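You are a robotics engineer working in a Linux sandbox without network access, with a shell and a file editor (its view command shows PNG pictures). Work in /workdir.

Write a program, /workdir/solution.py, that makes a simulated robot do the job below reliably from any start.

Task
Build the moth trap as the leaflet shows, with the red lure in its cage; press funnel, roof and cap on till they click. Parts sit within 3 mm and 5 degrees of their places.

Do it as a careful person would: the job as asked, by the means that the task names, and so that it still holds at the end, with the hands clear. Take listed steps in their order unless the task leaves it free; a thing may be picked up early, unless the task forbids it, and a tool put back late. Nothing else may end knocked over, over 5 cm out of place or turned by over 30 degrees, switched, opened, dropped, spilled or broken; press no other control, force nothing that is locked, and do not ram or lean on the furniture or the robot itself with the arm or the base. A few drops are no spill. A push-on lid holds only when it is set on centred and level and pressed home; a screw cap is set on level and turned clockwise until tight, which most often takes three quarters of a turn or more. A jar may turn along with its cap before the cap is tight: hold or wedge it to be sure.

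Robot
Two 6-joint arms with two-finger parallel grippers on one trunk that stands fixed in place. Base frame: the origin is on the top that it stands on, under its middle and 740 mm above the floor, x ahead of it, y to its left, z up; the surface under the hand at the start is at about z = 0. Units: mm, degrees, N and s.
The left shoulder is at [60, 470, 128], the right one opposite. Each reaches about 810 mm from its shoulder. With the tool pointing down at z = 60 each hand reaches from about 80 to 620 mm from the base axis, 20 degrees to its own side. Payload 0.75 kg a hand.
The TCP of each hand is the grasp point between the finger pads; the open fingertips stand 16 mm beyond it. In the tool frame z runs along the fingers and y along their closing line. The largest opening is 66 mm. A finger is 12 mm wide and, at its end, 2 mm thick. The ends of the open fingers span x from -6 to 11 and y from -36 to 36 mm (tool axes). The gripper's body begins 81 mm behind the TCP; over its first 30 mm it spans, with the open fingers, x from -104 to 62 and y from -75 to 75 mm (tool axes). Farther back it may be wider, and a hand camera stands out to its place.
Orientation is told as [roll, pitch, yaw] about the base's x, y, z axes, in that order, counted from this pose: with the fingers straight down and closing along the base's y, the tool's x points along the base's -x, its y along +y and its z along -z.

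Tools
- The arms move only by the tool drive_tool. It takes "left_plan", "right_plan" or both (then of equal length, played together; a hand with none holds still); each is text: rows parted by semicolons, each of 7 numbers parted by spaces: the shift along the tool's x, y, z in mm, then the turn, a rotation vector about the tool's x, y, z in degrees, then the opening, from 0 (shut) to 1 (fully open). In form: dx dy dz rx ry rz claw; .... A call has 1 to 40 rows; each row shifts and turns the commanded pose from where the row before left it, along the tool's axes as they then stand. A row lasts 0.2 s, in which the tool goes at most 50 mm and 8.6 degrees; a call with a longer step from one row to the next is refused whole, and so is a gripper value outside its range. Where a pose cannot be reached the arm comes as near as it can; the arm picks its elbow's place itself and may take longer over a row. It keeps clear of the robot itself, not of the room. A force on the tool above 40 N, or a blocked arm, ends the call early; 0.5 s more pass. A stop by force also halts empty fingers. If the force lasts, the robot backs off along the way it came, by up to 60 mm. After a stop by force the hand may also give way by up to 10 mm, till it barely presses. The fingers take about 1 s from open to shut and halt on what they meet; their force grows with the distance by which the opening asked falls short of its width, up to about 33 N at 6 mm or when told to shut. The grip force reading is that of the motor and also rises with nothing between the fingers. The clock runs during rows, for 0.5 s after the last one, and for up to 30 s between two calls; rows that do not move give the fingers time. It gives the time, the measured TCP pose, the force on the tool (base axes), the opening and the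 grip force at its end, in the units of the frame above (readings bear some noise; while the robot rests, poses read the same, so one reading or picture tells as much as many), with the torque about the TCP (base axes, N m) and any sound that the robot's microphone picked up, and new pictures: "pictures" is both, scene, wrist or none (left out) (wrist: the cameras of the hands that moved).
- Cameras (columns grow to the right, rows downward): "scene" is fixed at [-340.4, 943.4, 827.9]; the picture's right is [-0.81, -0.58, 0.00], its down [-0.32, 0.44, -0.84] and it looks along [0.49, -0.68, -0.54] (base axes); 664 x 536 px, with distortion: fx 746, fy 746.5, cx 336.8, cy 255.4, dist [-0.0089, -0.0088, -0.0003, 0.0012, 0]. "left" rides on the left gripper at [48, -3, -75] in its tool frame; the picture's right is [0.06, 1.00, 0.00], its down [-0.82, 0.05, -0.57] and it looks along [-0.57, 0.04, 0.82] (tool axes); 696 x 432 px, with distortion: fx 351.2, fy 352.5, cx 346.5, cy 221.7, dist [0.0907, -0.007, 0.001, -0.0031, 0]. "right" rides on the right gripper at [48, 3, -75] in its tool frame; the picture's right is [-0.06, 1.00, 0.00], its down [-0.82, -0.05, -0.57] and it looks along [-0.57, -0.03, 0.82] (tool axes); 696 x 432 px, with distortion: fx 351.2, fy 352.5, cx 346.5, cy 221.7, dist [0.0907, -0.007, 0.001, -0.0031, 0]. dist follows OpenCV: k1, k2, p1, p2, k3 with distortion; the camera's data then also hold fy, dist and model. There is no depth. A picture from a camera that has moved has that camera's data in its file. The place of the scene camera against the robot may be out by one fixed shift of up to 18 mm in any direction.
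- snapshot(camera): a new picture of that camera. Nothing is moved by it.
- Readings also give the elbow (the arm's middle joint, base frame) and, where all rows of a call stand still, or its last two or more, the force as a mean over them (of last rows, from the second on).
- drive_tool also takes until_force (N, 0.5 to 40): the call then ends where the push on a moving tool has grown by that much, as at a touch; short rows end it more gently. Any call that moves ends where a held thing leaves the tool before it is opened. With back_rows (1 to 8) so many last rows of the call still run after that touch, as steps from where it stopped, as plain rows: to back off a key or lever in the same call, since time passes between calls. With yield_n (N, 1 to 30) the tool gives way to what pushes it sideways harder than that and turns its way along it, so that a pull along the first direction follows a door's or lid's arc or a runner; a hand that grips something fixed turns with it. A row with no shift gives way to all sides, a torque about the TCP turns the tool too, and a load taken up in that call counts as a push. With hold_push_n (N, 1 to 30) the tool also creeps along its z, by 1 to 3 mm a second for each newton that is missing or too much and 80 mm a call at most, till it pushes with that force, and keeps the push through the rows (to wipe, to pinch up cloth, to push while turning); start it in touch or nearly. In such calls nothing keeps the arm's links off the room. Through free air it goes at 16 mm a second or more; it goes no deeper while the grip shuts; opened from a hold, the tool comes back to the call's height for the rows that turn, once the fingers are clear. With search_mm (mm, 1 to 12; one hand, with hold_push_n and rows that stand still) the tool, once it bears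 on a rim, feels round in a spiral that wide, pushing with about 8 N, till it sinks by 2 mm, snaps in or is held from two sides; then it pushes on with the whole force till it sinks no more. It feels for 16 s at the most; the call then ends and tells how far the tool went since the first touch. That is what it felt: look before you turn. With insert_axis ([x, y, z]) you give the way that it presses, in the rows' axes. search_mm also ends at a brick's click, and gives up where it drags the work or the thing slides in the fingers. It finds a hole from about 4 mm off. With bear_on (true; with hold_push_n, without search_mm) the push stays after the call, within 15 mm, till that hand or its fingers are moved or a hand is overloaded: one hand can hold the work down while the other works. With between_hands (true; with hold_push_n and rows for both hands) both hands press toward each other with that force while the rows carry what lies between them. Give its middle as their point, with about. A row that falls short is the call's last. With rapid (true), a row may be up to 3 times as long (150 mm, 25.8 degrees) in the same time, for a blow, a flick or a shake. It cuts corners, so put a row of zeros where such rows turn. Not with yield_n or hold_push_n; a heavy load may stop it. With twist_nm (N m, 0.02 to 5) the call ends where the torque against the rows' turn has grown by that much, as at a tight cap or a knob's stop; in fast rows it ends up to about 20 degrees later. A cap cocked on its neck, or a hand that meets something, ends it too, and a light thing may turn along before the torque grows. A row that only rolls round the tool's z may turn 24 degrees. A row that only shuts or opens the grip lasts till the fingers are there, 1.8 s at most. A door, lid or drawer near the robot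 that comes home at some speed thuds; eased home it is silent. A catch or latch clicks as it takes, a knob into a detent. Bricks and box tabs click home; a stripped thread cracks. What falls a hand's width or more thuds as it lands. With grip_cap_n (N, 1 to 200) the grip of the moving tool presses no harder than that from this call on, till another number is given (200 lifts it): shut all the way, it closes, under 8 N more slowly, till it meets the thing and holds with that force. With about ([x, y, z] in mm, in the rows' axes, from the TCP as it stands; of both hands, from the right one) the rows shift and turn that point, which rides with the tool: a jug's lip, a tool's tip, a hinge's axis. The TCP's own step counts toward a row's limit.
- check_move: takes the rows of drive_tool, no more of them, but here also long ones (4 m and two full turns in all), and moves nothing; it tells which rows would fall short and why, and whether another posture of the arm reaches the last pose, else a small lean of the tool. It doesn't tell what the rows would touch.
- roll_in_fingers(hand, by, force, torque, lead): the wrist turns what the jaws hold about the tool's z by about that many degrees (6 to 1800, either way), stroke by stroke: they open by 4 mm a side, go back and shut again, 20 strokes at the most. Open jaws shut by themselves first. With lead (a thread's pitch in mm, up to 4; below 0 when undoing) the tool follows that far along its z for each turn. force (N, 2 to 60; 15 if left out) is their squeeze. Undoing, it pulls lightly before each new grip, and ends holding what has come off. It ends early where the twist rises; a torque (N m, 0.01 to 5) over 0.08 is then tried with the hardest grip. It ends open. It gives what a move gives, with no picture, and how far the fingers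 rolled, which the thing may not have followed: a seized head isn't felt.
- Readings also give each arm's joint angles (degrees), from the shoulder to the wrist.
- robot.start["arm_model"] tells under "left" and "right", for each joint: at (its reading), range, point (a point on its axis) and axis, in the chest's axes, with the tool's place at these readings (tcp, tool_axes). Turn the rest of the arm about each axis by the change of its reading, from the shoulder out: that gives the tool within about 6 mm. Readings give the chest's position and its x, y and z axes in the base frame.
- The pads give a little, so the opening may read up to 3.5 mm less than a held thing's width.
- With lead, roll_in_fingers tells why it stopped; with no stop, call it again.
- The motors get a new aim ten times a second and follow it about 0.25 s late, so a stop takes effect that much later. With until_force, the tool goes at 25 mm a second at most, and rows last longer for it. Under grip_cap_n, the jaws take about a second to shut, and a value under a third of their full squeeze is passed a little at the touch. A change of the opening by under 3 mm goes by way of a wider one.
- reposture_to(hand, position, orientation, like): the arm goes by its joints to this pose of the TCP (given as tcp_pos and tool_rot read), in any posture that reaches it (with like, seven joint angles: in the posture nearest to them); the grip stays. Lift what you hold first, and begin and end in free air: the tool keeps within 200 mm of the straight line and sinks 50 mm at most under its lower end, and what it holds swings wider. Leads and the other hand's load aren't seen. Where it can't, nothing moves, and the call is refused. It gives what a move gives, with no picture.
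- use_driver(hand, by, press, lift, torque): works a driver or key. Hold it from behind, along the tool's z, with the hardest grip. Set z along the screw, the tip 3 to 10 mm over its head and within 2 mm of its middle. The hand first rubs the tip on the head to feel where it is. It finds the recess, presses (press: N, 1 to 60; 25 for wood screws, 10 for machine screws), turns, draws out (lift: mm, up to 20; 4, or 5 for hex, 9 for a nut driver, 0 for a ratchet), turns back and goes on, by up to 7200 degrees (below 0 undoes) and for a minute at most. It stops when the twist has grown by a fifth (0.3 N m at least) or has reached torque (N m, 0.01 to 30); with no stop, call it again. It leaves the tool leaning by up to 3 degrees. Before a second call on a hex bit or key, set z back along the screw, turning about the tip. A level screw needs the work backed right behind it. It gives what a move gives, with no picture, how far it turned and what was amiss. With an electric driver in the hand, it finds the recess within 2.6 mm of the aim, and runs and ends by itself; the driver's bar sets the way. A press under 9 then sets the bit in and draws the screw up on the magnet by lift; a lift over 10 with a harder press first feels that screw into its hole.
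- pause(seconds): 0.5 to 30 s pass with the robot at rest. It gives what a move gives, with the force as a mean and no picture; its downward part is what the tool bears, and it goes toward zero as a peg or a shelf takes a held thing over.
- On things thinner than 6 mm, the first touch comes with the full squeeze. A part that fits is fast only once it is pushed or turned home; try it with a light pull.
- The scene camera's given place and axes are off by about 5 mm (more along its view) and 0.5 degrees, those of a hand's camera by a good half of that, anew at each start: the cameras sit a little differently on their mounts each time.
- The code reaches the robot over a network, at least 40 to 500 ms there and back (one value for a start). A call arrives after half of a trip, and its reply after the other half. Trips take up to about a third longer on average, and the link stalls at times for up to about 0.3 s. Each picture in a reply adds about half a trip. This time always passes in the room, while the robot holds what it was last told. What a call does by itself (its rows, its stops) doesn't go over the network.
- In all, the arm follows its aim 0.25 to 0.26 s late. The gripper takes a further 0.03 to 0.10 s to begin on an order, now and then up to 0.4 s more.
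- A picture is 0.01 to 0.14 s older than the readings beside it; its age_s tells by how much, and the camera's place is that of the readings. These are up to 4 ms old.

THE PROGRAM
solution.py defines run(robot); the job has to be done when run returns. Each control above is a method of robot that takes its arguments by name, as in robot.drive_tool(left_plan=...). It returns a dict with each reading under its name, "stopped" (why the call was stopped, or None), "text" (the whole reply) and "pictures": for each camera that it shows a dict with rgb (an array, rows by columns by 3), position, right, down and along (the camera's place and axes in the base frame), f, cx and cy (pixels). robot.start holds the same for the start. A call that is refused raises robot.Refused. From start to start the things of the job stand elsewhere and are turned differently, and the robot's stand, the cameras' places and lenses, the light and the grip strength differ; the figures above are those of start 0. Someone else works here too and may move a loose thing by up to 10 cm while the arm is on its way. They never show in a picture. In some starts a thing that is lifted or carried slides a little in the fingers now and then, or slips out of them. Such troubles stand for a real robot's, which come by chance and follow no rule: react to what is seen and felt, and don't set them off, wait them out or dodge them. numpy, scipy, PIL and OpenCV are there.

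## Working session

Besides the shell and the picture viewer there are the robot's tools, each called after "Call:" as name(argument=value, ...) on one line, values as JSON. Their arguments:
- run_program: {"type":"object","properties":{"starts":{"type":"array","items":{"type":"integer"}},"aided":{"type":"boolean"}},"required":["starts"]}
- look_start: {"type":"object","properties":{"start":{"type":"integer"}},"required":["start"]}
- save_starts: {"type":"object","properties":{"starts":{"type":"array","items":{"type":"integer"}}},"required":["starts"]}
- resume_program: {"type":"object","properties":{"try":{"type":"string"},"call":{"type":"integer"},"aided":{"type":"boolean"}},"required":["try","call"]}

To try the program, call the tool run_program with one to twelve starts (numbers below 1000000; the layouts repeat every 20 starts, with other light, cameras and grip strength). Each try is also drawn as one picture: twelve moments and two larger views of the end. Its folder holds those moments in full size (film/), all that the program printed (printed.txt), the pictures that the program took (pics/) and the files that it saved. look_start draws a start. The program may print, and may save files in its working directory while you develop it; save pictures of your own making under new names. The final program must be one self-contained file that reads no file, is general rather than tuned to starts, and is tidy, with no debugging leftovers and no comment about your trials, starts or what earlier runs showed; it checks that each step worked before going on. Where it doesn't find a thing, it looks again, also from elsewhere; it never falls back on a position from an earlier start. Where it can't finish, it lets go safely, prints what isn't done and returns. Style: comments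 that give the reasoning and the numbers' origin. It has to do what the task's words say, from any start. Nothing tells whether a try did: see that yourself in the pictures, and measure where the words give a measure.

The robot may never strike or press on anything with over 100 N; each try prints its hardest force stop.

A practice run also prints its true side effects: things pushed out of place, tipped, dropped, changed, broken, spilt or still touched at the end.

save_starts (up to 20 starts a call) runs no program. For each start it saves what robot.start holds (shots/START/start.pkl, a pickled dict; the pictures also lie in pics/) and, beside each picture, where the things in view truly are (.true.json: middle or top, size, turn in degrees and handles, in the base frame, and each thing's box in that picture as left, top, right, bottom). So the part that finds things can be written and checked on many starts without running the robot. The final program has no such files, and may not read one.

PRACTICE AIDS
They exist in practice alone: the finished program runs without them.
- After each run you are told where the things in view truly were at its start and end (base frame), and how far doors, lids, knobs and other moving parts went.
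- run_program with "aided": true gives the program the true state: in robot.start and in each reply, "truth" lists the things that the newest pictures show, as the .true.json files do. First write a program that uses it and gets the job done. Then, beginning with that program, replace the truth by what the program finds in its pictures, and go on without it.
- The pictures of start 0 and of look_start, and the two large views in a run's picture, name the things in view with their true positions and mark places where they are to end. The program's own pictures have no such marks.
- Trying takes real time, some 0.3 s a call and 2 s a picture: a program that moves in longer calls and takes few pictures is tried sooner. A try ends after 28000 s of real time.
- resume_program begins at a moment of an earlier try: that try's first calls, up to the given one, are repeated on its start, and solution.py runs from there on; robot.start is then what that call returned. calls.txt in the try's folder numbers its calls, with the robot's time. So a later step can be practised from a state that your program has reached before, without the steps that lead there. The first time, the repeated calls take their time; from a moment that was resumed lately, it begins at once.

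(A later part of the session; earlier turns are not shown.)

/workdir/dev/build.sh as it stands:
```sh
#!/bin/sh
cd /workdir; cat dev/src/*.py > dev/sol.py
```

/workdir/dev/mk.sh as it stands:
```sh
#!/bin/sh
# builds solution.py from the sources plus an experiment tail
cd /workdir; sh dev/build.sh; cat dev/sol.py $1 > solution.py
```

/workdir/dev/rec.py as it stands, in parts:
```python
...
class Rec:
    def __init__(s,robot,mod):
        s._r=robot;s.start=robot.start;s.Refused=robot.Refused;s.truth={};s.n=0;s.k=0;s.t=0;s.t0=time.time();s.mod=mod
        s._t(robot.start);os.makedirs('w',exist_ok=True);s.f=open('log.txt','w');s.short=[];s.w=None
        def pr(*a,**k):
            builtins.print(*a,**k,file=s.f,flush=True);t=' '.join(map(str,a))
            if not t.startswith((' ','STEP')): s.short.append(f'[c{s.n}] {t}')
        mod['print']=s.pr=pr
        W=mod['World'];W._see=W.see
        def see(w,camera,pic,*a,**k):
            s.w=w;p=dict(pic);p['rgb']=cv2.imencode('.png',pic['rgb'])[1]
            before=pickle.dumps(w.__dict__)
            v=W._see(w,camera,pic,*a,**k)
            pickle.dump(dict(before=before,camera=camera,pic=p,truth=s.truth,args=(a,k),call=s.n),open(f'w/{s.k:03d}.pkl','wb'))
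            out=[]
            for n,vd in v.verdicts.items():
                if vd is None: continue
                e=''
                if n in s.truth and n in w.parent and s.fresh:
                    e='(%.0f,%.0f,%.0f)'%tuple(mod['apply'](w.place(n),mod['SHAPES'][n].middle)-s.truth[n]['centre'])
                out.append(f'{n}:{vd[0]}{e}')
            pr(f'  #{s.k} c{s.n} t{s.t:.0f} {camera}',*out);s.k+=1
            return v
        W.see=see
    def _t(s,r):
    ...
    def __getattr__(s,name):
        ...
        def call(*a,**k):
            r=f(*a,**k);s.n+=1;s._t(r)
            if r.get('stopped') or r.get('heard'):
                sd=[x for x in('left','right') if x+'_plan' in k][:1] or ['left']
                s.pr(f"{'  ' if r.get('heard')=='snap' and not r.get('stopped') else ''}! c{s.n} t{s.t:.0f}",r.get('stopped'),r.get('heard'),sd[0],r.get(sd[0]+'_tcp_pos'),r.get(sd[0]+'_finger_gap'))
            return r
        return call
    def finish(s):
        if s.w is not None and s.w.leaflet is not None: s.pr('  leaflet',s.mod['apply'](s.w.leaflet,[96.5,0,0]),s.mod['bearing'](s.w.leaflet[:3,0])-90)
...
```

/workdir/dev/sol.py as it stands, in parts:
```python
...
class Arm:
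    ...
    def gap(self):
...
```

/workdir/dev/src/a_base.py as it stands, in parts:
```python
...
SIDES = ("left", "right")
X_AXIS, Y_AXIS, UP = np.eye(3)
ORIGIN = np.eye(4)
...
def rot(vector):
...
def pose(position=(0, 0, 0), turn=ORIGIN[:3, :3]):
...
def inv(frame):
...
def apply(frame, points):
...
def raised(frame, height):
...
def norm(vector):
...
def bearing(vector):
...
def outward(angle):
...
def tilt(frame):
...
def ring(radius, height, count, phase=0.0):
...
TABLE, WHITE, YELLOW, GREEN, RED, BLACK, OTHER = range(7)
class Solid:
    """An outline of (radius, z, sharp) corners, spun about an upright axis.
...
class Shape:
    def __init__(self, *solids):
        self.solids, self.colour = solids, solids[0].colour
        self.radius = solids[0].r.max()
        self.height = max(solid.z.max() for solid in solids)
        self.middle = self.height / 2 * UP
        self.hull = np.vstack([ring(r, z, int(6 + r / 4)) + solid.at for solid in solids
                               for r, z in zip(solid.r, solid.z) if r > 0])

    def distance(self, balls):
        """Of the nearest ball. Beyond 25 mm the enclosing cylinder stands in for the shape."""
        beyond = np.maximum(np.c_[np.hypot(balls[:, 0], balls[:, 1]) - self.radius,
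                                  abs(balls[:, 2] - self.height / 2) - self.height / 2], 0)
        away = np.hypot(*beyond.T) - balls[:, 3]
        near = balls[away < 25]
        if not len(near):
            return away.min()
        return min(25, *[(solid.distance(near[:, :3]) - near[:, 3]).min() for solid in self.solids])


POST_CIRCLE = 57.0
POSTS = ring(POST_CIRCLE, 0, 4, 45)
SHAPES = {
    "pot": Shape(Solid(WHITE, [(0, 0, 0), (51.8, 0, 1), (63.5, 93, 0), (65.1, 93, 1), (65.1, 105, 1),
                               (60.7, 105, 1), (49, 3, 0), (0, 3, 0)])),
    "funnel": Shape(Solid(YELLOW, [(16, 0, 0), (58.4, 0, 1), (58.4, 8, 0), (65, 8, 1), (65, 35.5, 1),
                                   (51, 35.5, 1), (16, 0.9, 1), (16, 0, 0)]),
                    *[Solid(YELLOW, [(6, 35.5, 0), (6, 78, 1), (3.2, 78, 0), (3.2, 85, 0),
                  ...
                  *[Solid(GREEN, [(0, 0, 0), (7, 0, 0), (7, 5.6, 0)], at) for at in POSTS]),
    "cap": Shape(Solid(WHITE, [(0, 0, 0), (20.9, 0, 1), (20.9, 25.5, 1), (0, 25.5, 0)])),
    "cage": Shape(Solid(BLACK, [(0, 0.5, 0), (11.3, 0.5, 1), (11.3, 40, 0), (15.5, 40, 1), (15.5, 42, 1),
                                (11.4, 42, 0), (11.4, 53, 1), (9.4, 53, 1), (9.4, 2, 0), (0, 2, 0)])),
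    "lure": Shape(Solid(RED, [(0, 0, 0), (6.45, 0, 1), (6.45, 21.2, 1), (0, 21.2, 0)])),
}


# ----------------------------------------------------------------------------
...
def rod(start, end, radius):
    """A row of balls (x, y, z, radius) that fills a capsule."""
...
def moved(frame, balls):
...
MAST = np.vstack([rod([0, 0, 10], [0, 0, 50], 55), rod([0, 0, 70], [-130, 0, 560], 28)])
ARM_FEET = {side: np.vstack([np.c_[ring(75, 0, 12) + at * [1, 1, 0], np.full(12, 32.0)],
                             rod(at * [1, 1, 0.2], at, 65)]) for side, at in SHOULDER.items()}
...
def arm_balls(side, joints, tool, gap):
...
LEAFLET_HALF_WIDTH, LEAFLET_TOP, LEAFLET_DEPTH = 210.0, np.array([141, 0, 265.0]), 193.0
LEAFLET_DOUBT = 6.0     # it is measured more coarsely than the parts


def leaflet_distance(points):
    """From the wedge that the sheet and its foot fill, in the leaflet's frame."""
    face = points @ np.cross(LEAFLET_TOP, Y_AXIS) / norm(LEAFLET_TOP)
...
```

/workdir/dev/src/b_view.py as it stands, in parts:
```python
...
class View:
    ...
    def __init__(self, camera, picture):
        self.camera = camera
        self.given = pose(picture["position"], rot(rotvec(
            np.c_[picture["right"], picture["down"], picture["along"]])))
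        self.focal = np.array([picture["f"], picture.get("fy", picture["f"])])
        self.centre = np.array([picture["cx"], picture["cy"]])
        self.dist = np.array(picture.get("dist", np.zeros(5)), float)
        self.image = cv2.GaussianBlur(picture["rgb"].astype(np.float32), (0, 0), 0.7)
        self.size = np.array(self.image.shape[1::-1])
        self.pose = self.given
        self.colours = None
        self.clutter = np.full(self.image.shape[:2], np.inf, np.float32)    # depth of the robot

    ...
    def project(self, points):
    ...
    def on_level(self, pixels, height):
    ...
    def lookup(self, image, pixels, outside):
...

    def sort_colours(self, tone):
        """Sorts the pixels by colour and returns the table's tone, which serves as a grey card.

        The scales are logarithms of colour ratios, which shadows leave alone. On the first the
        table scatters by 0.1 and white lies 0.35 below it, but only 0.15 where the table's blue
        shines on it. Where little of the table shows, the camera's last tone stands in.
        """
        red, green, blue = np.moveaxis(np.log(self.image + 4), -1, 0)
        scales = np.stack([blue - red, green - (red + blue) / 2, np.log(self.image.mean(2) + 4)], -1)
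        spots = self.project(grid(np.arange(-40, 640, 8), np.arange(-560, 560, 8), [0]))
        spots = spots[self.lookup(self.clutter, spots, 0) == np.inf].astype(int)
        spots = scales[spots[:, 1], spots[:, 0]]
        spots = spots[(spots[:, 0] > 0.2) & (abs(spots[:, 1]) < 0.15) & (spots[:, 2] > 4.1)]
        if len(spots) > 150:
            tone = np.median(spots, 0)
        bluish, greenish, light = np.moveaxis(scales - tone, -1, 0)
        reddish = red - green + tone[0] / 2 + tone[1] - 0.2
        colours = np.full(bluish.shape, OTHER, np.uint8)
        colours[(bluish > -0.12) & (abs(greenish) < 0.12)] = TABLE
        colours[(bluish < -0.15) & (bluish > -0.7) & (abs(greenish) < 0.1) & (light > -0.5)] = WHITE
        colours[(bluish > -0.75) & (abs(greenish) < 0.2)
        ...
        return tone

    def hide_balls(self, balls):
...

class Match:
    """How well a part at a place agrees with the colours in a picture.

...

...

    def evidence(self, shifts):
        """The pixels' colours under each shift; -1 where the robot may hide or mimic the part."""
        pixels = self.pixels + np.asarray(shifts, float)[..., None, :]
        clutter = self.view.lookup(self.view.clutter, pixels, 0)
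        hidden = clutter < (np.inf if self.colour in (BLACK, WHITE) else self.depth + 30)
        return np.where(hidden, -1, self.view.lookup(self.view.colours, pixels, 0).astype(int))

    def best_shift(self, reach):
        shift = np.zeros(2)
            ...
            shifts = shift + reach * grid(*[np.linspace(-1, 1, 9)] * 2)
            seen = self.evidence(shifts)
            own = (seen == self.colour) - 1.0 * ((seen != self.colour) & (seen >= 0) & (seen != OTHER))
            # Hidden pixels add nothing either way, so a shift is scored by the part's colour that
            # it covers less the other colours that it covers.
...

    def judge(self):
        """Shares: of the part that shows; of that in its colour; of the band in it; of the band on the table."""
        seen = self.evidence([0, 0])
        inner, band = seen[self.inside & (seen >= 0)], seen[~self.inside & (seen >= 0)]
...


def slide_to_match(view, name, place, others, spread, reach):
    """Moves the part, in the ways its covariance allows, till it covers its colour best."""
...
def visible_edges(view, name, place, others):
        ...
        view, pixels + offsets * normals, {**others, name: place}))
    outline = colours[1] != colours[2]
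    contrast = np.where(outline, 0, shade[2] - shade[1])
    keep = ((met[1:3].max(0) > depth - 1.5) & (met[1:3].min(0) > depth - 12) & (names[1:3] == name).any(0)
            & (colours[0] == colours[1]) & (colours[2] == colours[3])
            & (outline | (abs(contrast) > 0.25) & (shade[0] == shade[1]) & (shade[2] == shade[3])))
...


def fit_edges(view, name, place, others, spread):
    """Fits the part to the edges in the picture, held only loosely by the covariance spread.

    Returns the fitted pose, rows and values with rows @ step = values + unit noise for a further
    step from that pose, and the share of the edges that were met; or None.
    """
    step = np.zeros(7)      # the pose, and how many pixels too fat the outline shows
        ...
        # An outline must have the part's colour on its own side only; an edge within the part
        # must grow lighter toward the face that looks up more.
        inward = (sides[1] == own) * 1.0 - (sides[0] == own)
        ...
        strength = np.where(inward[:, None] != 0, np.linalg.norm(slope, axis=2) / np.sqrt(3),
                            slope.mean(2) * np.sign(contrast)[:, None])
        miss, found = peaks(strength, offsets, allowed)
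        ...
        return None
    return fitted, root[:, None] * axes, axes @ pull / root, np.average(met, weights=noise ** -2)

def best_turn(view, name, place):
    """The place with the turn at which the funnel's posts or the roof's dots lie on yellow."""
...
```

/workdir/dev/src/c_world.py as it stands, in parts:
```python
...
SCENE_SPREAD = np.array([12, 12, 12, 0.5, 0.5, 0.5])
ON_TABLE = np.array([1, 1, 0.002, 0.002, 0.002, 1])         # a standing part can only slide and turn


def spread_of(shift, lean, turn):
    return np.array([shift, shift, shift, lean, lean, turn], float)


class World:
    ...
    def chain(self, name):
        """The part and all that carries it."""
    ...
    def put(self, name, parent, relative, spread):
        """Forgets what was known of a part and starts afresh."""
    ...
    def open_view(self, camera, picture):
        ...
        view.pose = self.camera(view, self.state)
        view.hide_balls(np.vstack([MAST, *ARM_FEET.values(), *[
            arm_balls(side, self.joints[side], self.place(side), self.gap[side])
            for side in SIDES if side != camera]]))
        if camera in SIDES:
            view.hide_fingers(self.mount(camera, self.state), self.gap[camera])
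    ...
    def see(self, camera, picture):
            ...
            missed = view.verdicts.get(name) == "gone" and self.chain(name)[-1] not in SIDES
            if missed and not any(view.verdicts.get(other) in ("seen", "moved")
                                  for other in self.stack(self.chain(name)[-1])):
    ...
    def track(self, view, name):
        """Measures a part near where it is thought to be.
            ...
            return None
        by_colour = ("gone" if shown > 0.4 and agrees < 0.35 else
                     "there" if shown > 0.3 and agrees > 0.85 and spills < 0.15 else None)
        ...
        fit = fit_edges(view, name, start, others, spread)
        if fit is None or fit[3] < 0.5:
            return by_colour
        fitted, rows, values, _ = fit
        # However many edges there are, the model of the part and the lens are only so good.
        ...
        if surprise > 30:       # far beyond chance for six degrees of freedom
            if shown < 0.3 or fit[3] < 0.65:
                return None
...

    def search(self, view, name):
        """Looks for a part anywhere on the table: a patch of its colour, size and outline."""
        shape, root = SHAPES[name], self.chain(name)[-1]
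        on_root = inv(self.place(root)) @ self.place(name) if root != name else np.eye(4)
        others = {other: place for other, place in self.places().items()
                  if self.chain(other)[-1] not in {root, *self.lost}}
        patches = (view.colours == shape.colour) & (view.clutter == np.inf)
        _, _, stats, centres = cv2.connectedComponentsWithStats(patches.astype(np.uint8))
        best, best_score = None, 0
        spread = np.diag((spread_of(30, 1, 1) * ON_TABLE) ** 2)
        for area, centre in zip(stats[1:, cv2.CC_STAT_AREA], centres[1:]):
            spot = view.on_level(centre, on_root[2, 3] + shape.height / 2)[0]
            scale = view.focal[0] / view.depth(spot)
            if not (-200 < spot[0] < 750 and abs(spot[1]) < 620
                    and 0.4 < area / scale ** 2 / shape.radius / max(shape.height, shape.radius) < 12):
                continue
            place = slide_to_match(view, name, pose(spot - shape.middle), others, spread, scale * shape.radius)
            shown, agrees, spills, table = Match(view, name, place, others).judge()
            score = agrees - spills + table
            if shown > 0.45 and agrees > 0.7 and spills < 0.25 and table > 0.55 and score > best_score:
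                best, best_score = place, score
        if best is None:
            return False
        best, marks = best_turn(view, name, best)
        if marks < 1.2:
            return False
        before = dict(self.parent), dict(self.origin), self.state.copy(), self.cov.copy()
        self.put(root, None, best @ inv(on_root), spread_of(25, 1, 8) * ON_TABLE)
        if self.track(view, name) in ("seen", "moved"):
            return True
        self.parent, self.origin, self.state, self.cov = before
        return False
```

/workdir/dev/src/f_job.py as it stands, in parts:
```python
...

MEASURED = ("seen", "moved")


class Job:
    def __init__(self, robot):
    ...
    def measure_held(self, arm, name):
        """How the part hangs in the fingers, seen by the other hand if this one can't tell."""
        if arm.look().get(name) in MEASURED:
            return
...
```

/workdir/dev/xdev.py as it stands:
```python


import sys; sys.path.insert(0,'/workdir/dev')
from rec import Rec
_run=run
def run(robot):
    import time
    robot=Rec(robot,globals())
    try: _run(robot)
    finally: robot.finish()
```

View /workdir/dev/v/a.png

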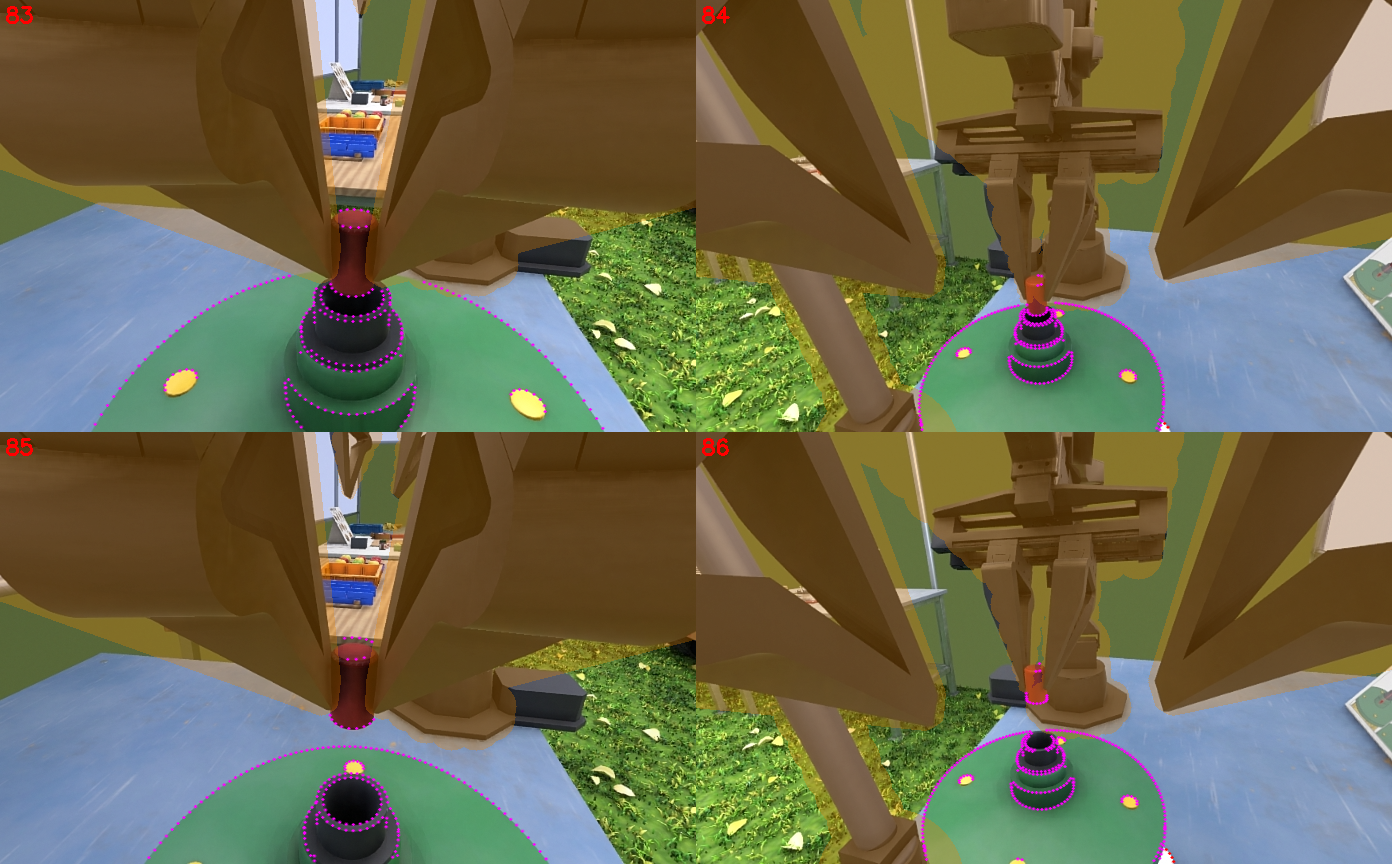

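```bash
cd /workdir; ls -l --time-style=full-iso runs/011_start1/log.txt runs/011_start2/log.txt runs/011_start1/w/000.pkl runs/011_start2/w/000.pkl; python3 - <<'E'
import re
p='dev/rec.py';s=open(p).read()
s=s.replace("s.f=open('log.txt','w');","s.f=open('log.txt','w');s.g=open('moves.txt','w');")
s=s.replace("""            r=f(*a,**k);s.n+=1;s._t(r)
""","""            r=f(*a,**k);s.n+=1;s._t(r)
            for sd in('left','right'):
                if sd+'_plan' in k:
                    rows=np.array([[float(x) for x in row.split()] for row in k[sd+'_plan'].split(';')])
                    ro,pi,ya=r[sd+'_tool_rot'];R=s.mod['rot'];M=R([0,0,ya])@R([0,pi,0])@R([ro,0,0])@np.diag([-1,1,-1.])
                    builtins.print(f'c{s.n} t{s.t:.0f}',sd[0],len(rows),M@rows[:,:3].sum(0),'at',np.array(r[sd+'_tcp_pos']),np.array(r[sd+'_tool_rot']),'F',np.array(r[sd+'_ft_force']),'g',r[sd+'_finger_gap'],r[sd+'_finger_force'],r.get('heard') or '',{x:v for x,v in k.items() if 'plan' not in x} or '',file=s.g,flush=True)
""")
open(p,'w').write(s)
E
sh dev/mk.sh dev/xdev.py
```

```text
-rw-r--r-- 1 agent agent   1650 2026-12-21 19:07:17.898152573 +0000 runs/011_start1/log.txt
-rw-r--r-- 1 agent agent 679484 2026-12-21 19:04:42.448488482 +0000 runs/011_start1/w/000.pkl
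-rw-r--r-- 1 agent agent   8892 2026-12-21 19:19:50.746228319 +0000 runs/011_start2/log.txt
-rw-r--r-- 1 agent agent 629455 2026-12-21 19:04:42.583035974 +0000 runs/011_start2/w/000.pkl
```

Call:
run_program(starts=[1], aided=true)

```text
start 1: the program crashed; ended at 80 s after 28 calls; force stops 0; side effects: none; picture: runs/012_start1/film.png
truly, at the start (base frame, mm): trap pot middle [518.0, -6.0, 53.0], turned -81.0 degrees; lure cage middle [225.0, 157.0, 27.0], turned -89.0 degrees; moth lure middle [323.0, 185.0, 11.0], turned -119.0 degrees; trap funnel middle [272.0, 343.0, 44.0], turned -162.0 degrees; trap roof middle [306.0, -197.0, 20.0], turned 4.0 degrees; trap cap middle [389.0, 133.0, 13.0], turned -95.0 degrees; trap leaflet middle [617.0, 421.0, 133.0], turned -90.0 degrees
truly, at the end (base frame, mm): trap pot middle [493.0, 54.0, 53.0], turned -83.0 degrees; lure cage middle [225.0, 157.0, 27.0], turned -89.0 degrees; moth lure middle [323.0, 185.0, 11.0], turned -119.0 degrees; trap funnel middle [272.0, 343.0, 44.0], turned -162.0 degrees; trap roof middle [306.0, -197.0, 20.0], turned 4.0 degrees; trap cap middle [389.0, 133.0, 13.0], turned -95.0 degrees
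Traceback (most recent call last):
  File "solution.py", line 1671, in run
    try: _run(robot)
         ~~~~^^^^^^^
  File "solution.py", line 1662, in run
    Job(robot).build()
    ~~~~~~~~~~~~~~~~^^
  File "solution.py", line 1646, in build
    self.choose_site(list(SEATS))
    ~~~~~~~~~~~~~~~~^^^^^^^^^^^^^
  File "solution.py", line 1556, in choose_site
    return best is not None and self.shift(handle, best)
                                ~~~~~~~~~~^^^^^^^^^^^^^^
  File "solution.py", line 1537, in shift
    arm = self.take(name, plan)
  File "solution.py", line 1425, in take
    self.inspect(name)
    ~~~~~~~~~~~~^^^^^^
  File "solution.py", line 1415, in inspect
    raise Trouble(f"there is no good view of the {name}")
<run_path>.Trouble: there is no good view of the pot
```

```bash
cd /workdir; export OMP_NUM_THREADS=1; tail -8 runs/012_start1/log.txt | cut -c1-200; tail -6 runs/012_start1/moves.txt; python3 dev/show.py 012_start1 "[12,13,14,15]" 4 .5 oc
```

```text
  #10 c18 t47 left pot:s(-2,1,-0) funnel:s(-5,2,-0) roof:s(-4,-1,-0) cap:s(-4,1,-0) cage:s(-5,0,-1) lure:s(-4,2,-0)
  #11 c19 t47 scene pot:s(-2,1,-0) funnel:s(-5,2,-0) roof:s(-4,-1,-0) cap:s(-4,2,-0) cage:s(-5,0,-1) lure:s(-4,2,-0)
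  #12 c21 t65 right
  #13 c24 t70 right cap:s(-4,2,-0)
  #14 c26 t74 right cap:s(-4,2,-0)
  #15 c28 t80 right
  leaflet [618.1 419.5   0. ] -88.33333333333333
  end: 16 pictures, 85 s real, 20 s cpu
c17 t47 l 19 [63.8 90.6 -0.2] at [189.4 325.3 342.1] [ -2.7 -23.4 -51.9] F [ 1.3 -0.1  2.6] g 66.2 0.1  
c20 t65 r 38 [ 293.1  349.8 -141.9] at [465.3  34.6 162. ] [ -0.4 -30.1  50.2] F [-4.1 -5.3 -0.9] g 66.1 0.0  
c22 t67 r 2 [-0.   0.   4.4] at [465.7  35.1 164.6] [ -0.4 -30.3  50.2] F [-3.7 -5.1 -1.5] g 66.1 0.0  
c23 t70 r 12 [ -16.6 -105.5   14.8] at [451.8 -68.4 166.8] [  0.1 -26.7  46.7] F [ 4.   4.4 -0.2] g 66.1 0.0  
c25 t74 r 12 [56.7 -8.7 11.8] at [ 502.6 -100.   188.4] [ -2.4 -28.3  82.2] F [-4.2 -2.5 -1.4] g 66.1 0.0  
c27 t80 r 20 [-16.2 104.3 -12.1] at [423.4 -20.  176.5] [  0.7 -26.3  12.7] F [-2.1 -3.8 -0.5] g 66.1 0.1  
12 {'pot': None, 'funnel': None, 'roof': None, 'cap': None, 'cage': None, 'lure': None} 
13 {'pot': None, 'funnel': None, 'roof': None, 'cap': 'seen', 'cage': None, 'lure': None} [('cap', (1.0), (0.97), (0.02), (0.86), (1.0))]
14 {'pot': None, 'funnel': None, 'roof': None, 'cap': 'seen', 'cage': None, 'lure': None} [('pot', (0.88), (0.97), (0.15), (0.58), (1277.5)), ('cap', (0.14), (0.93), (0.0), (1.0), (3.0))]
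15 {'pot': None, 'funnel': None, 'roof': None, 'cap': None, 'cage': None, 'lure': None} 
```

View /workdir/dev/v/a.png

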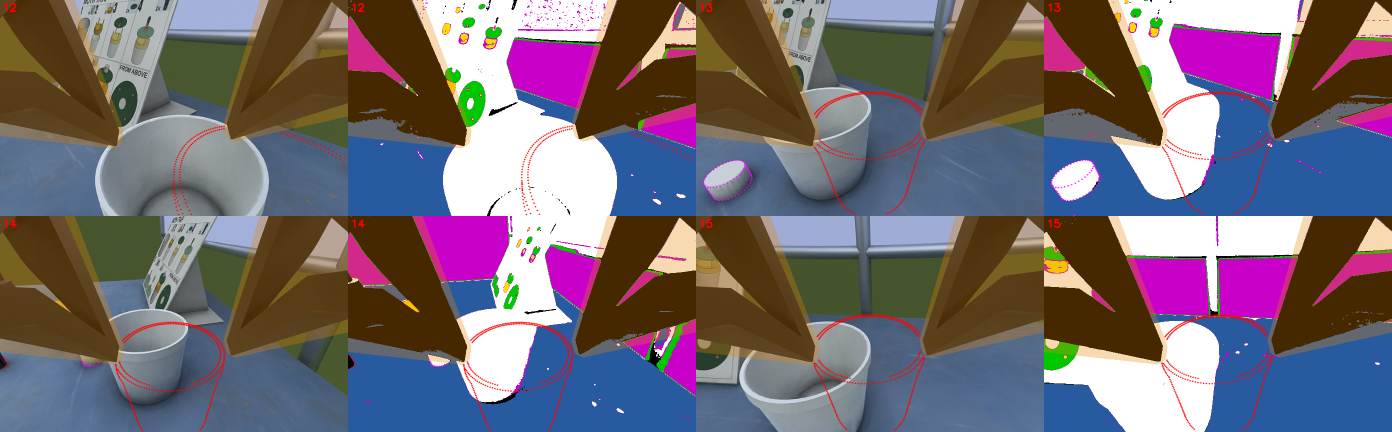

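```bash
cd /workdir; export OMP_NUM_THREADS=1; cp -r dev/src dev/src_v1; python3 - <<'E'
def sub(p,a,b,n=1):
    s=open(p).read(); assert s.count(a)>=1,(p,a); open(p,'w').write(s.replace(a,b) if n==0 else s.replace(a,b,n))
A='dev/src/a_base.py';B='dev/src/b_view.py';C='dev/src/c_world.py'
sub(A,"""                               for r, z in zip(solid.r, solid.z) if r > 0])

""","""                               for r, z in zip(solid.r, solid.z) if r > 0])
        body = np.vstack([ring(r, z, 10) for r, z in zip(solids[0].r, solids[0].z) if r > 0.6 * self.radius])
        self.core = body.mean(0) + 0.8 * (body - body.mean(0))      # well inside any outline
        # On its side it lies so that its middle is lowest.
        self.rest_tilts = 0, min(range(80, 91), key=lambda angle: apply(
            self.grounded(rot(angle * Y_AXIS)), self.middle)[2]), 180

    def grounded(self, turn, spot=(0, 0)):
        \"\"\"The pose with this turn in which it touches the table, its middle over the spot.\"\"\"
        solid = self.solids[0]
        lowest = min((solid.z * turn[2, 2] - solid.r * norm(turn[2, :2])).min(), (self.hull @ turn[2]).min())
        return pose([*(spot[:2] - (turn @ self.middle)[:2]), -lowest], turn)

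    def settled(self, place, spot=None):
        \"\"\"The pose in which it comes to rest from about this one: standing, lying or upside down.\"\"\"
        change = min((angle - tilt(place) for angle in self.rest_tilts), key=abs)
        turn = rot(change * outward(bearing(place[:3, 2]) + 90)) @ place[:3, :3]
        return self.grounded(turn, apply(place, self.middle) if spot is None else spot)

""")
sub(A,"""    "cap": Shape(Solid(WHITE, [(0, 0, 0), (20.9, 0, 1), (20.9, 25.5, 1), (0, 25.5, 0)])),""",
"""    "cap": Shape(Solid(WHITE, [(0, 23, 0), (17.3, 23, 0), (17.3, 0, 1), (20.9, 0, 1), (20.9, 25.5, 1),
                               (0, 25.5, 0)])),""")
sub(A,"""LEAFLET_DOUBT = 6.0     # it is measured more coarsely than the parts
""","""LEAFLET_DOUBT = 6.0     # it is measured more coarsely than the parts
LEAFLET_BALLS = np.vstack([rod(along * reach - 200 * Y_AXIS, along * reach + 200 * Y_AXIS, 22)
                           for reach in (LEAFLET_TOP, LEAFLET_DEPTH * X_AXIS)
                           for along in np.linspace(0.06, 0.97, 10)])
""")
sub(B,"""    def sort_colours(self, tone):""","""    def evidence(self, pixels, colour, depth):
        \"\"\"The pixels' colours; -1 where robot or leaflet may hide or mimic a part of this colour.\"\"\"
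        hidden = self.lookup(self.clutter, pixels, 0) < (np.inf if colour in (BLACK, WHITE) else depth + 30)
        return np.where(hidden, -1, self.lookup(self.colours, pixels, 0).astype(int))

    def sort_colours(self, tone):""")
sub(B,"# depth of the robot","# depth of robot and leaflet")
sub(B,'''    def evidence(self, shifts):
        """The pixels' colours under each shift; -1 where the robot may hide or mimic the part."""
        pixels = self.pixels + np.asarray(shifts, float)[..., None, :]
        clutter = self.view.lookup(self.view.clutter, pixels, 0)
        hidden = clutter < (np.inf if self.colour in (BLACK, WHITE) else self.depth + 30)
        return np.where(hidden, -1, self.view.lookup(self.view.colours, pixels, 0).astype(int))

''','')
sub(B,"""            seen = self.evidence(shifts)
            own = (seen == self.colour) - 1.0 * ((seen != self.colour) & (seen >= 0) & (seen != OTHER))
""","""            own = votes(self.view.evidence(self.pixels + shifts[:, None], self.colour, self.depth), self.colour)
""")
sub(B,"self.evidence([0, 0])","self.view.evidence(self.pixels, self.colour, self.depth)")
sub(B,'''class Match:''','''def votes(seen, colour):
    """For pixels: 1 with the colour, -1 with another, 0 where it is hidden or unclear."""
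    return (seen == colour) - 1.0 * ((seen != colour) & (seen >= 0) & (seen != OTHER))


def likely_places(view, name, rests, count):
    """Of these poses, shifted over the table, the few that best cover the part's colour and no more."""
    shape, found = SHAPES[name], []
    spacing, around = max(shape.radius / 4, 2.5), ring(1, 0, 12)[:, :2]
    seeds = 2.0 * np.argwhere(view.colours[::2, ::2] == shape.colour)[:, ::-1]
    if not len(seeds):
        return []
    centre = apply(rests[0], shape.core).mean(0)
    spots = view.on_level(seeds, centre[2])
    shows = view.evidence(seeds, shape.colour, view.depth(spots)) >= 0
    spots = spots[shows & (spots[:, 0] > -200) & (spots[:, 0] < 750) & (abs(spots[:, 1]) < 620)]
    spots = spacing * np.unique(np.rint(spots * [1, 1, 0] / spacing), axis=0)
    depth = view.depth(spots + centre[2] * UP)[:, None]
    for rest in rests:
        core = apply(rest, shape.core)
        shifts = spots - core.mean(0) * [1, 1, 0]
        pixels = view.project(core + shifts[:, None])
        middle = pixels.mean(1, keepdims=True)
        band = np.take_along_axis(pixels, (pixels @ around.T).argmax(1)[..., None], 1)
        band = middle + 1.55 * (band - middle) + around
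        inner, outer = (votes(view.evidence(at, shape.colour, depth), shape.colour).mean(1)
                        for at in (pixels, band))
        found += [(inner[i] - outer[i], pose(shifts[i]) @ rest)
                  for i in np.flatnonzero((inner > 0.3) & (outer < -0.2))]
    best = []
    for _, place in sorted(found, key=lambda item: -item[0]):
        if all(norm(place[:3, 3] - other[:3, 3]) > shape.radius or place[:3, 2] @ other[:3, 2] < 0
               for other in best):
            best.append(place)
            if len(best) == count:
                break
    return best


class Match:''')
sub(B,"""    outline = colours[1] != colours[2]
""","""    outline = colours[1] != colours[2]
    if SHAPES[name].colour == WHITE:    # it doesn't stand out from the leaflet
        outline &= (view.lookup(view.clutter, pixels, 0) == np.inf) | (colours[1:3] != TABLE).all(0)
""")
sub(B,"""    contrast = np.where(outline, 0, shade[2] - shade[1])
""","""    contrast = np.where(colours[1] != colours[2], 0, shade[2] - shade[1])
""")
sub(B,"""                            slope.mean(2) * np.sign(contrast)[:, None])""",
"""                            slope.mean(2) * np.sign(contrast)[:, None] if tilt(place) < 45
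                            else abs(slope.mean(2)))""")
sub(B,"""        # must grow lighter toward the face that looks up more.""","""        # must, while that is upright, grow lighter toward the face that looks up more.""")
sub(B,"""    Returns the fitted pose, rows and values with rows @ step = values + unit noise for a further
    step from that pose, and the share of the edges that were met; or None.
    \"\"\"""","""    Returns a Fit, or None.
    \"\"\"""")
sub(B,"""def fit_edges(""","""# For a further step from the fitted pose, rows @ step = values + unit noise. Of the model's edge
# points a share was met; support is the number of those met less the number of those missed.
Fit = namedtuple("Fit", "pose rows values share support")


def fit_edges(""")
sub(B,"""    return fitted, root[:, None] * axes, axes @ pull / root, np.average(met, weights=noise ** -2)""",
"""    return Fit(fitted, root[:, None] * axes, axes @ pull / root, np.average(met, weights=noise ** -2),
               met.sum() - (~met).sum())""")
sub(C,"""        view.hide_balls(np.vstack([MAST, *ARM_FEET.values(), *[
            arm_balls(side, self.joints[side], self.place(side), self.gap[side])
            for side in SIDES if side != camera]]))
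""","""        balls = [arm_balls(side, self.joints[side], self.place(side), self.gap[side])
                 for side in SIDES if side != camera]
        if self.leaflet is not None:
            balls.append(moved(self.leaflet, LEAFLET_BALLS))
        view.hide_balls(np.vstack([MAST, *ARM_FEET.values(), *balls]))
""")
sub(C,"agrees < 0.35 else","agrees < 0.55 else")
sub(C,"fit is None or fit[3] < 0.5","fit is None or fit.share < 0.5")
sub(C,"fitted, rows, values, _ = fit","fitted, rows, values = fit[:3]")
sub(C,"shown < 0.3 or fit[3] < 0.65","shown < 0.3 or fit.share < 0.65")
s=open(C).read();i=s.index("    def search(")
s=s[:i]+'''    def search(self, view, name):
        """Looks for a part anywhere on the table. One that was lost may also have toppled."""
        shape, root = SHAPES[name], self.chain(name)[-1]
        on_root = inv(self.place(root)) @ self.place(name) if root != name else ORIGIN
        others = {other: place for other, place in self.places().items()
                  if self.chain(other)[-1] not in {root, *self.lost}}
        places = likely_places(view, name, [raised(ORIGIN, on_root[2, 3])], 3)
        if name in self.lost and name in SMALL:
            places += likely_places(view, name, [shape.grounded(rot(turn * UP) @ rot(
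                shape.rest_tilts[1] * Y_AXIS)) for turn in range(0, 360, 20)], 4)
            if name != "lure":      # its two ends are alike
                places += likely_places(view, name, [shape.grounded(rot(180 * Y_AXIS))], 2)
        best, best_support = None, 0
        spread = np.diag((spread_of(30, 1, 8) * ON_TABLE) ** 2)
        for place in places:
            reach = 0.4 * shape.radius * view.focal[0] / view.depth(place[:3, 3])
            place, marks = best_turn(view, name, slide_to_match(view, name, place, others, spread, reach))
            fit = fit_edges(view, name, place, others, spread + np.eye(6))
            if fit is None or fit.share < 0.6 or marks < 1.2:
                continue
            shown, agrees, spills, table = Match(view, name, fit.pose, others).judge()
            if shown > 0.4 and agrees > 0.8 and spills < 0.25 and table > 0.55 and fit.support > best_support:
                best, best_support = shape.settled(fit.pose) if root == name else place, fit.support
        if best is None:
            return False
        before = dict(self.parent), dict(self.origin), self.state.copy(), self.cov.copy()
        self.put(root, None, best @ inv(on_root), spread_of(25, 1, 8) * ON_TABLE)
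        if self.track(view, name) in MEASURED:
            return True
        self.parent, self.origin, self.state, self.cov = before
        return False
'''
s=s.replace('in ("seen", "moved")','in MEASURED').replace('''

def spread_of(''','''MEASURED = ("seen", "moved")


def spread_of(''',1).replace("only slide and turn\nMEASURED","only slide and turn\nMEASURED")
open(C,'w').write(s)
sub(A,"""    "lure": Shape(Solid(RED, [(0, 0, 0), (6.45, 0, 1), (6.45, 21.2, 1), (0, 21.2, 0)])),
}
""","""    "lure": Shape(Solid(RED, [(0, 0, 0), (6.45, 0, 1), (6.45, 21.2, 1), (0, 21.2, 0)])),
}
SMALL = ("cage", "lure", "cap")     # these may topple, and fit between the fingers in any pose
""")
sub('dev/src/f_job.py','MEASURED = ("seen", "moved")\n\n\n','')
E
sh dev/build.sh; sed -n 12,24p dev/src/c_world.py; cat dev/t8.py dev/t10.py dev/viz.py; python3 dev/show.py 012_start1 "[12,13,14,15]" 4 .5 oc
```

```text
                   1, 1,                        # lengths of the two long links
                   0.3, 0.3,                    # sag of shoulder and elbow, stretched out level
                   DRIFT_SPREAD, MOUNT_SPREAD]
DRIFT, MOUNT = slice(15, 21), slice(21, 27)
SCENE_SPREAD = np.array([12, 12, 12, 0.5, 0.5, 0.5])
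ON_TABLE = np.array([1, 1, 0.002, 0.002, 0.002, 1])         # a standing part can only slide and turn
MEASURED = ("seen", "moved")


def spread_of(shift, lean, turn):
    return np.array([shift, shift, shift, lean, lean, turn], float)


from viz import *
import json,glob,sys
for s in eval(sys.argv[1]):
    st=pickle.load(open(f'shots/{s}/start.pkl','rb'));T={}
    for f in glob.glob(f'shots/{s}/pics/*.true.json'): T.update({tname(t):t for t in json.load(open(f))['things']})
    w=World(st)
    for c in('scene','left','right'): v=w.see(c,st['pictures'][c])
    print(s,' '.join(f"{n}({w.place(n)[0,3]-T[n]['centre'][0]:.0f},{w.place(n)[1,3]-T[n]['centre'][1]:.0f}"+(f",{wrap(bearing(w.place(n)[:3,0])-T[n]['yaw'],90):.0f}" if n in('roof','funnel') else '')+")" if n in w.parent and n in T else f"{n}--" for n in SHAPES),sorted(w.mount_known))
from viz import *
import json,glob,sys,time
for s in eval(sys.argv[1]):
    st=pickle.load(open(f'shots/{s}/start.pkl','rb'));T={}
    for f in glob.glob(f'shots/{s}/pics/*.true.json'): T.update({tname(t):t for t in json.load(open(f))['things']})
    if 'leaflet' not in T: continue
    w=World(st)
    V=[w.see(c,st['pictures'][c]) for c in('scene','left','right')]
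    L=T['leaflet'];F=pose([L['centre'][0],L['centre'][1],0],rot((L['yaw']+90)*UP))@pose([-96.5,0,0])
    t=time.time();G=find_leaflet(V,w.places())
    print(s,F[:2,3],between(F,G)[[0,1,5]],f'{time.time()-t:.1f}')
from sol import *
from mont import mont
import pickle
np.set_printoptions(precision=2,suppress=True,linewidth=170)
PAL=np.array([[160,90,40],[255,255,255],[0,220,255],[0,200,0],[0,0,255],[0,0,0],[200,0,200]],np.uint8)
def draw(w,v,rgb,sc=1,cls=False,text=''):
    im=(PAL[v.colours] if cls else rgb[:,:,::-1]).copy()
    m=np.isfinite(v.clutter);im[m]=(im[m]*.7+np.array([0,40,70])).astype(np.uint8)
    im=cv2.resize(im,None,fx=sc,fy=sc,interpolation=cv2.INTER_CUBIC)
    for n,p in w.places().items():
        e=visible_edges(v,n,p,w.places(n))
        if e is None: continue
        col={'seen':(255,0,255),'moved':(255,255,0)}.get(v.verdicts.get(n),(0,0,255))
        for u in v.project(apply(p,e[0])): cv2.circle(im,tuple(np.round(((u+.5)*sc-.5)*16).astype(int)),14,col,-1,cv2.LINE_AA,4)
    if v.camera!='scene': im=im[::-1,::-1].copy()
    cv2.putText(im,text,(5,22),0,.7,(0,0,255),2)
    return im
def tname(t): return t['name'].split()[-1]
12 {'pot': 'moved', 'funnel': None, 'roof': None, 'cap': None, 'cage': None, 'lure': None} [('pot', (0.71), (1.0), (0.11), (0.92), (7.1))]
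13 {'pot': 'moved', 'funnel': None, 'roof': None, 'cap': 'seen', 'cage': None, 'lure': None} [('pot', (0.69), (0.72), (0.15), (0.84), (1067.0)), ('cap', (1.0), (0.98), (0.02), (0.85), (4.1))]
14 {'pot': None, 'funnel': None, 'roof': None, 'cap': 'seen', 'cage': None, 'lure': None} [('pot', (0.74), (0.96), (0.01), (0.62), (1284.6)), ('cap', (0.14), (0.93), (0.0), (1.0), (3.0))]
15 {'pot': 'moved', 'funnel': None, 'roof': None, 'cap': None, 'cage': None, 'lure': None} [('pot', (0.7), (0.99), (0.01), (0.89), (3.9))]
```

```bash
cd /workdir; export OMP_NUM_THREADS=1; ls shots | tr '\n' ' '; time python3 dev/t8.py "range(20)"
```

```text
0 1 10 11 12 13 14 15 16 17 18 19 2 3 4 5 6 7 8 9 0 pot(10,-2) funnel(12,-2,-0) roof(7,-5,-1) cap(9,-4) cage-- lure(10,-3) ['left', 'right']
1 pot(0,-1) funnel(-2,3,0) roof(-4,-1,-1) cap(-1,2) cage-- lure(-1,3) ['left', 'right']
2 pot(-3,3) funnel(-5,3,1) roof-- cap(-3,1) cage(-2,2) lure(-3,3) ['left', 'right']
3 pot(2,-6) funnel(4,-4,-0) roof(-1,-7,0) cap(1,-7) cage(2,-4) lure(0,-6) ['left', 'right']
4 pot(-5,-3) funnel-- roof(-3,-0,0) cap(-7,3) cage(-3,-2) lure(-4,2) ['left', 'right']
5 pot(4,5) funnel(1,2,1) roof(7,0,0) cap(5,2) cage(6,2) lure(3,2) ['left', 'right']
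6 pot(-0,-4) funnel(-3,-4,0) roof-- cap(-2,-7) cage-- lure-- ['left', 'right']
7 pot(-2,-2) funnel(-2,-1,0) roof(-2,-2,0) cap(-2,-2) cage(-2,-2) lure(-2,-2) ['left', 'right']
8 pot(-5,-7) funnel(-6,-4,1) roof-- cap(-5,-6) cage-- lure(-4,-5) ['right']
9 pot(-0,1) funnel-- roof(2,1,0) cap(1,-0) cage(2,-4) lure(-0,-2) ['left', 'right']
10 pot(-4,-6) funnel-- roof(-6,-8,-1) cap(-6,-8) cage(-5,-6) lure(-4,-7) ['left', 'right']
11 pot(-1,0) funnel(-3,-1,1) roof(-1,-2,-0) cap(-0,-0) cage(-0,-1) lure(-2,-1) ['left', 'right']
12 pot(-0,6) funnel(-1,4,0) roof(-2,3,-0) cap(-1,5) cage(-0,5) lure(-0,4) ['left', 'right']
13 pot(-6,-3) funnel(-9,-3,-0) roof(-7,-5,0) cap(-6,-4) cage(-7,-3) lure(-6,-3) ['left', 'right']
14 pot(1,-4) funnel(-2,-3,1) roof(1,0,0) cap(1,-1) cage(-0,-2) lure(-0,-1) ['left', 'right']
15 pot(1,7) funnel(3,5,-1) roof(-0,4,0) cap(2,4) cage(1,4) lure-- ['right']
16 pot(5,-1) funnel(6,0,0) roof(4,-11,-0) cap(6,-10) cage(-2,6) lure(-1,6) ['left', 'right']
17 pot(-1,-17) funnel(0,-16,-1) roof(-9,-13,-0) cap-- cage-- lure-- ['right']
18 pot(5,-1) funnel(3,-2,0) roof(2,-3,0) cap(3,-1) cage(3,-0) lure(3,-1) ['right']
19 pot(9,12) funnel(8,12,0) roof(-10,-8,-3) cap(4,8) cage-- lure(5,7) ['left', 'right']
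real	0m52.335s
user	0m51.727s
sys	0m0.552s
```

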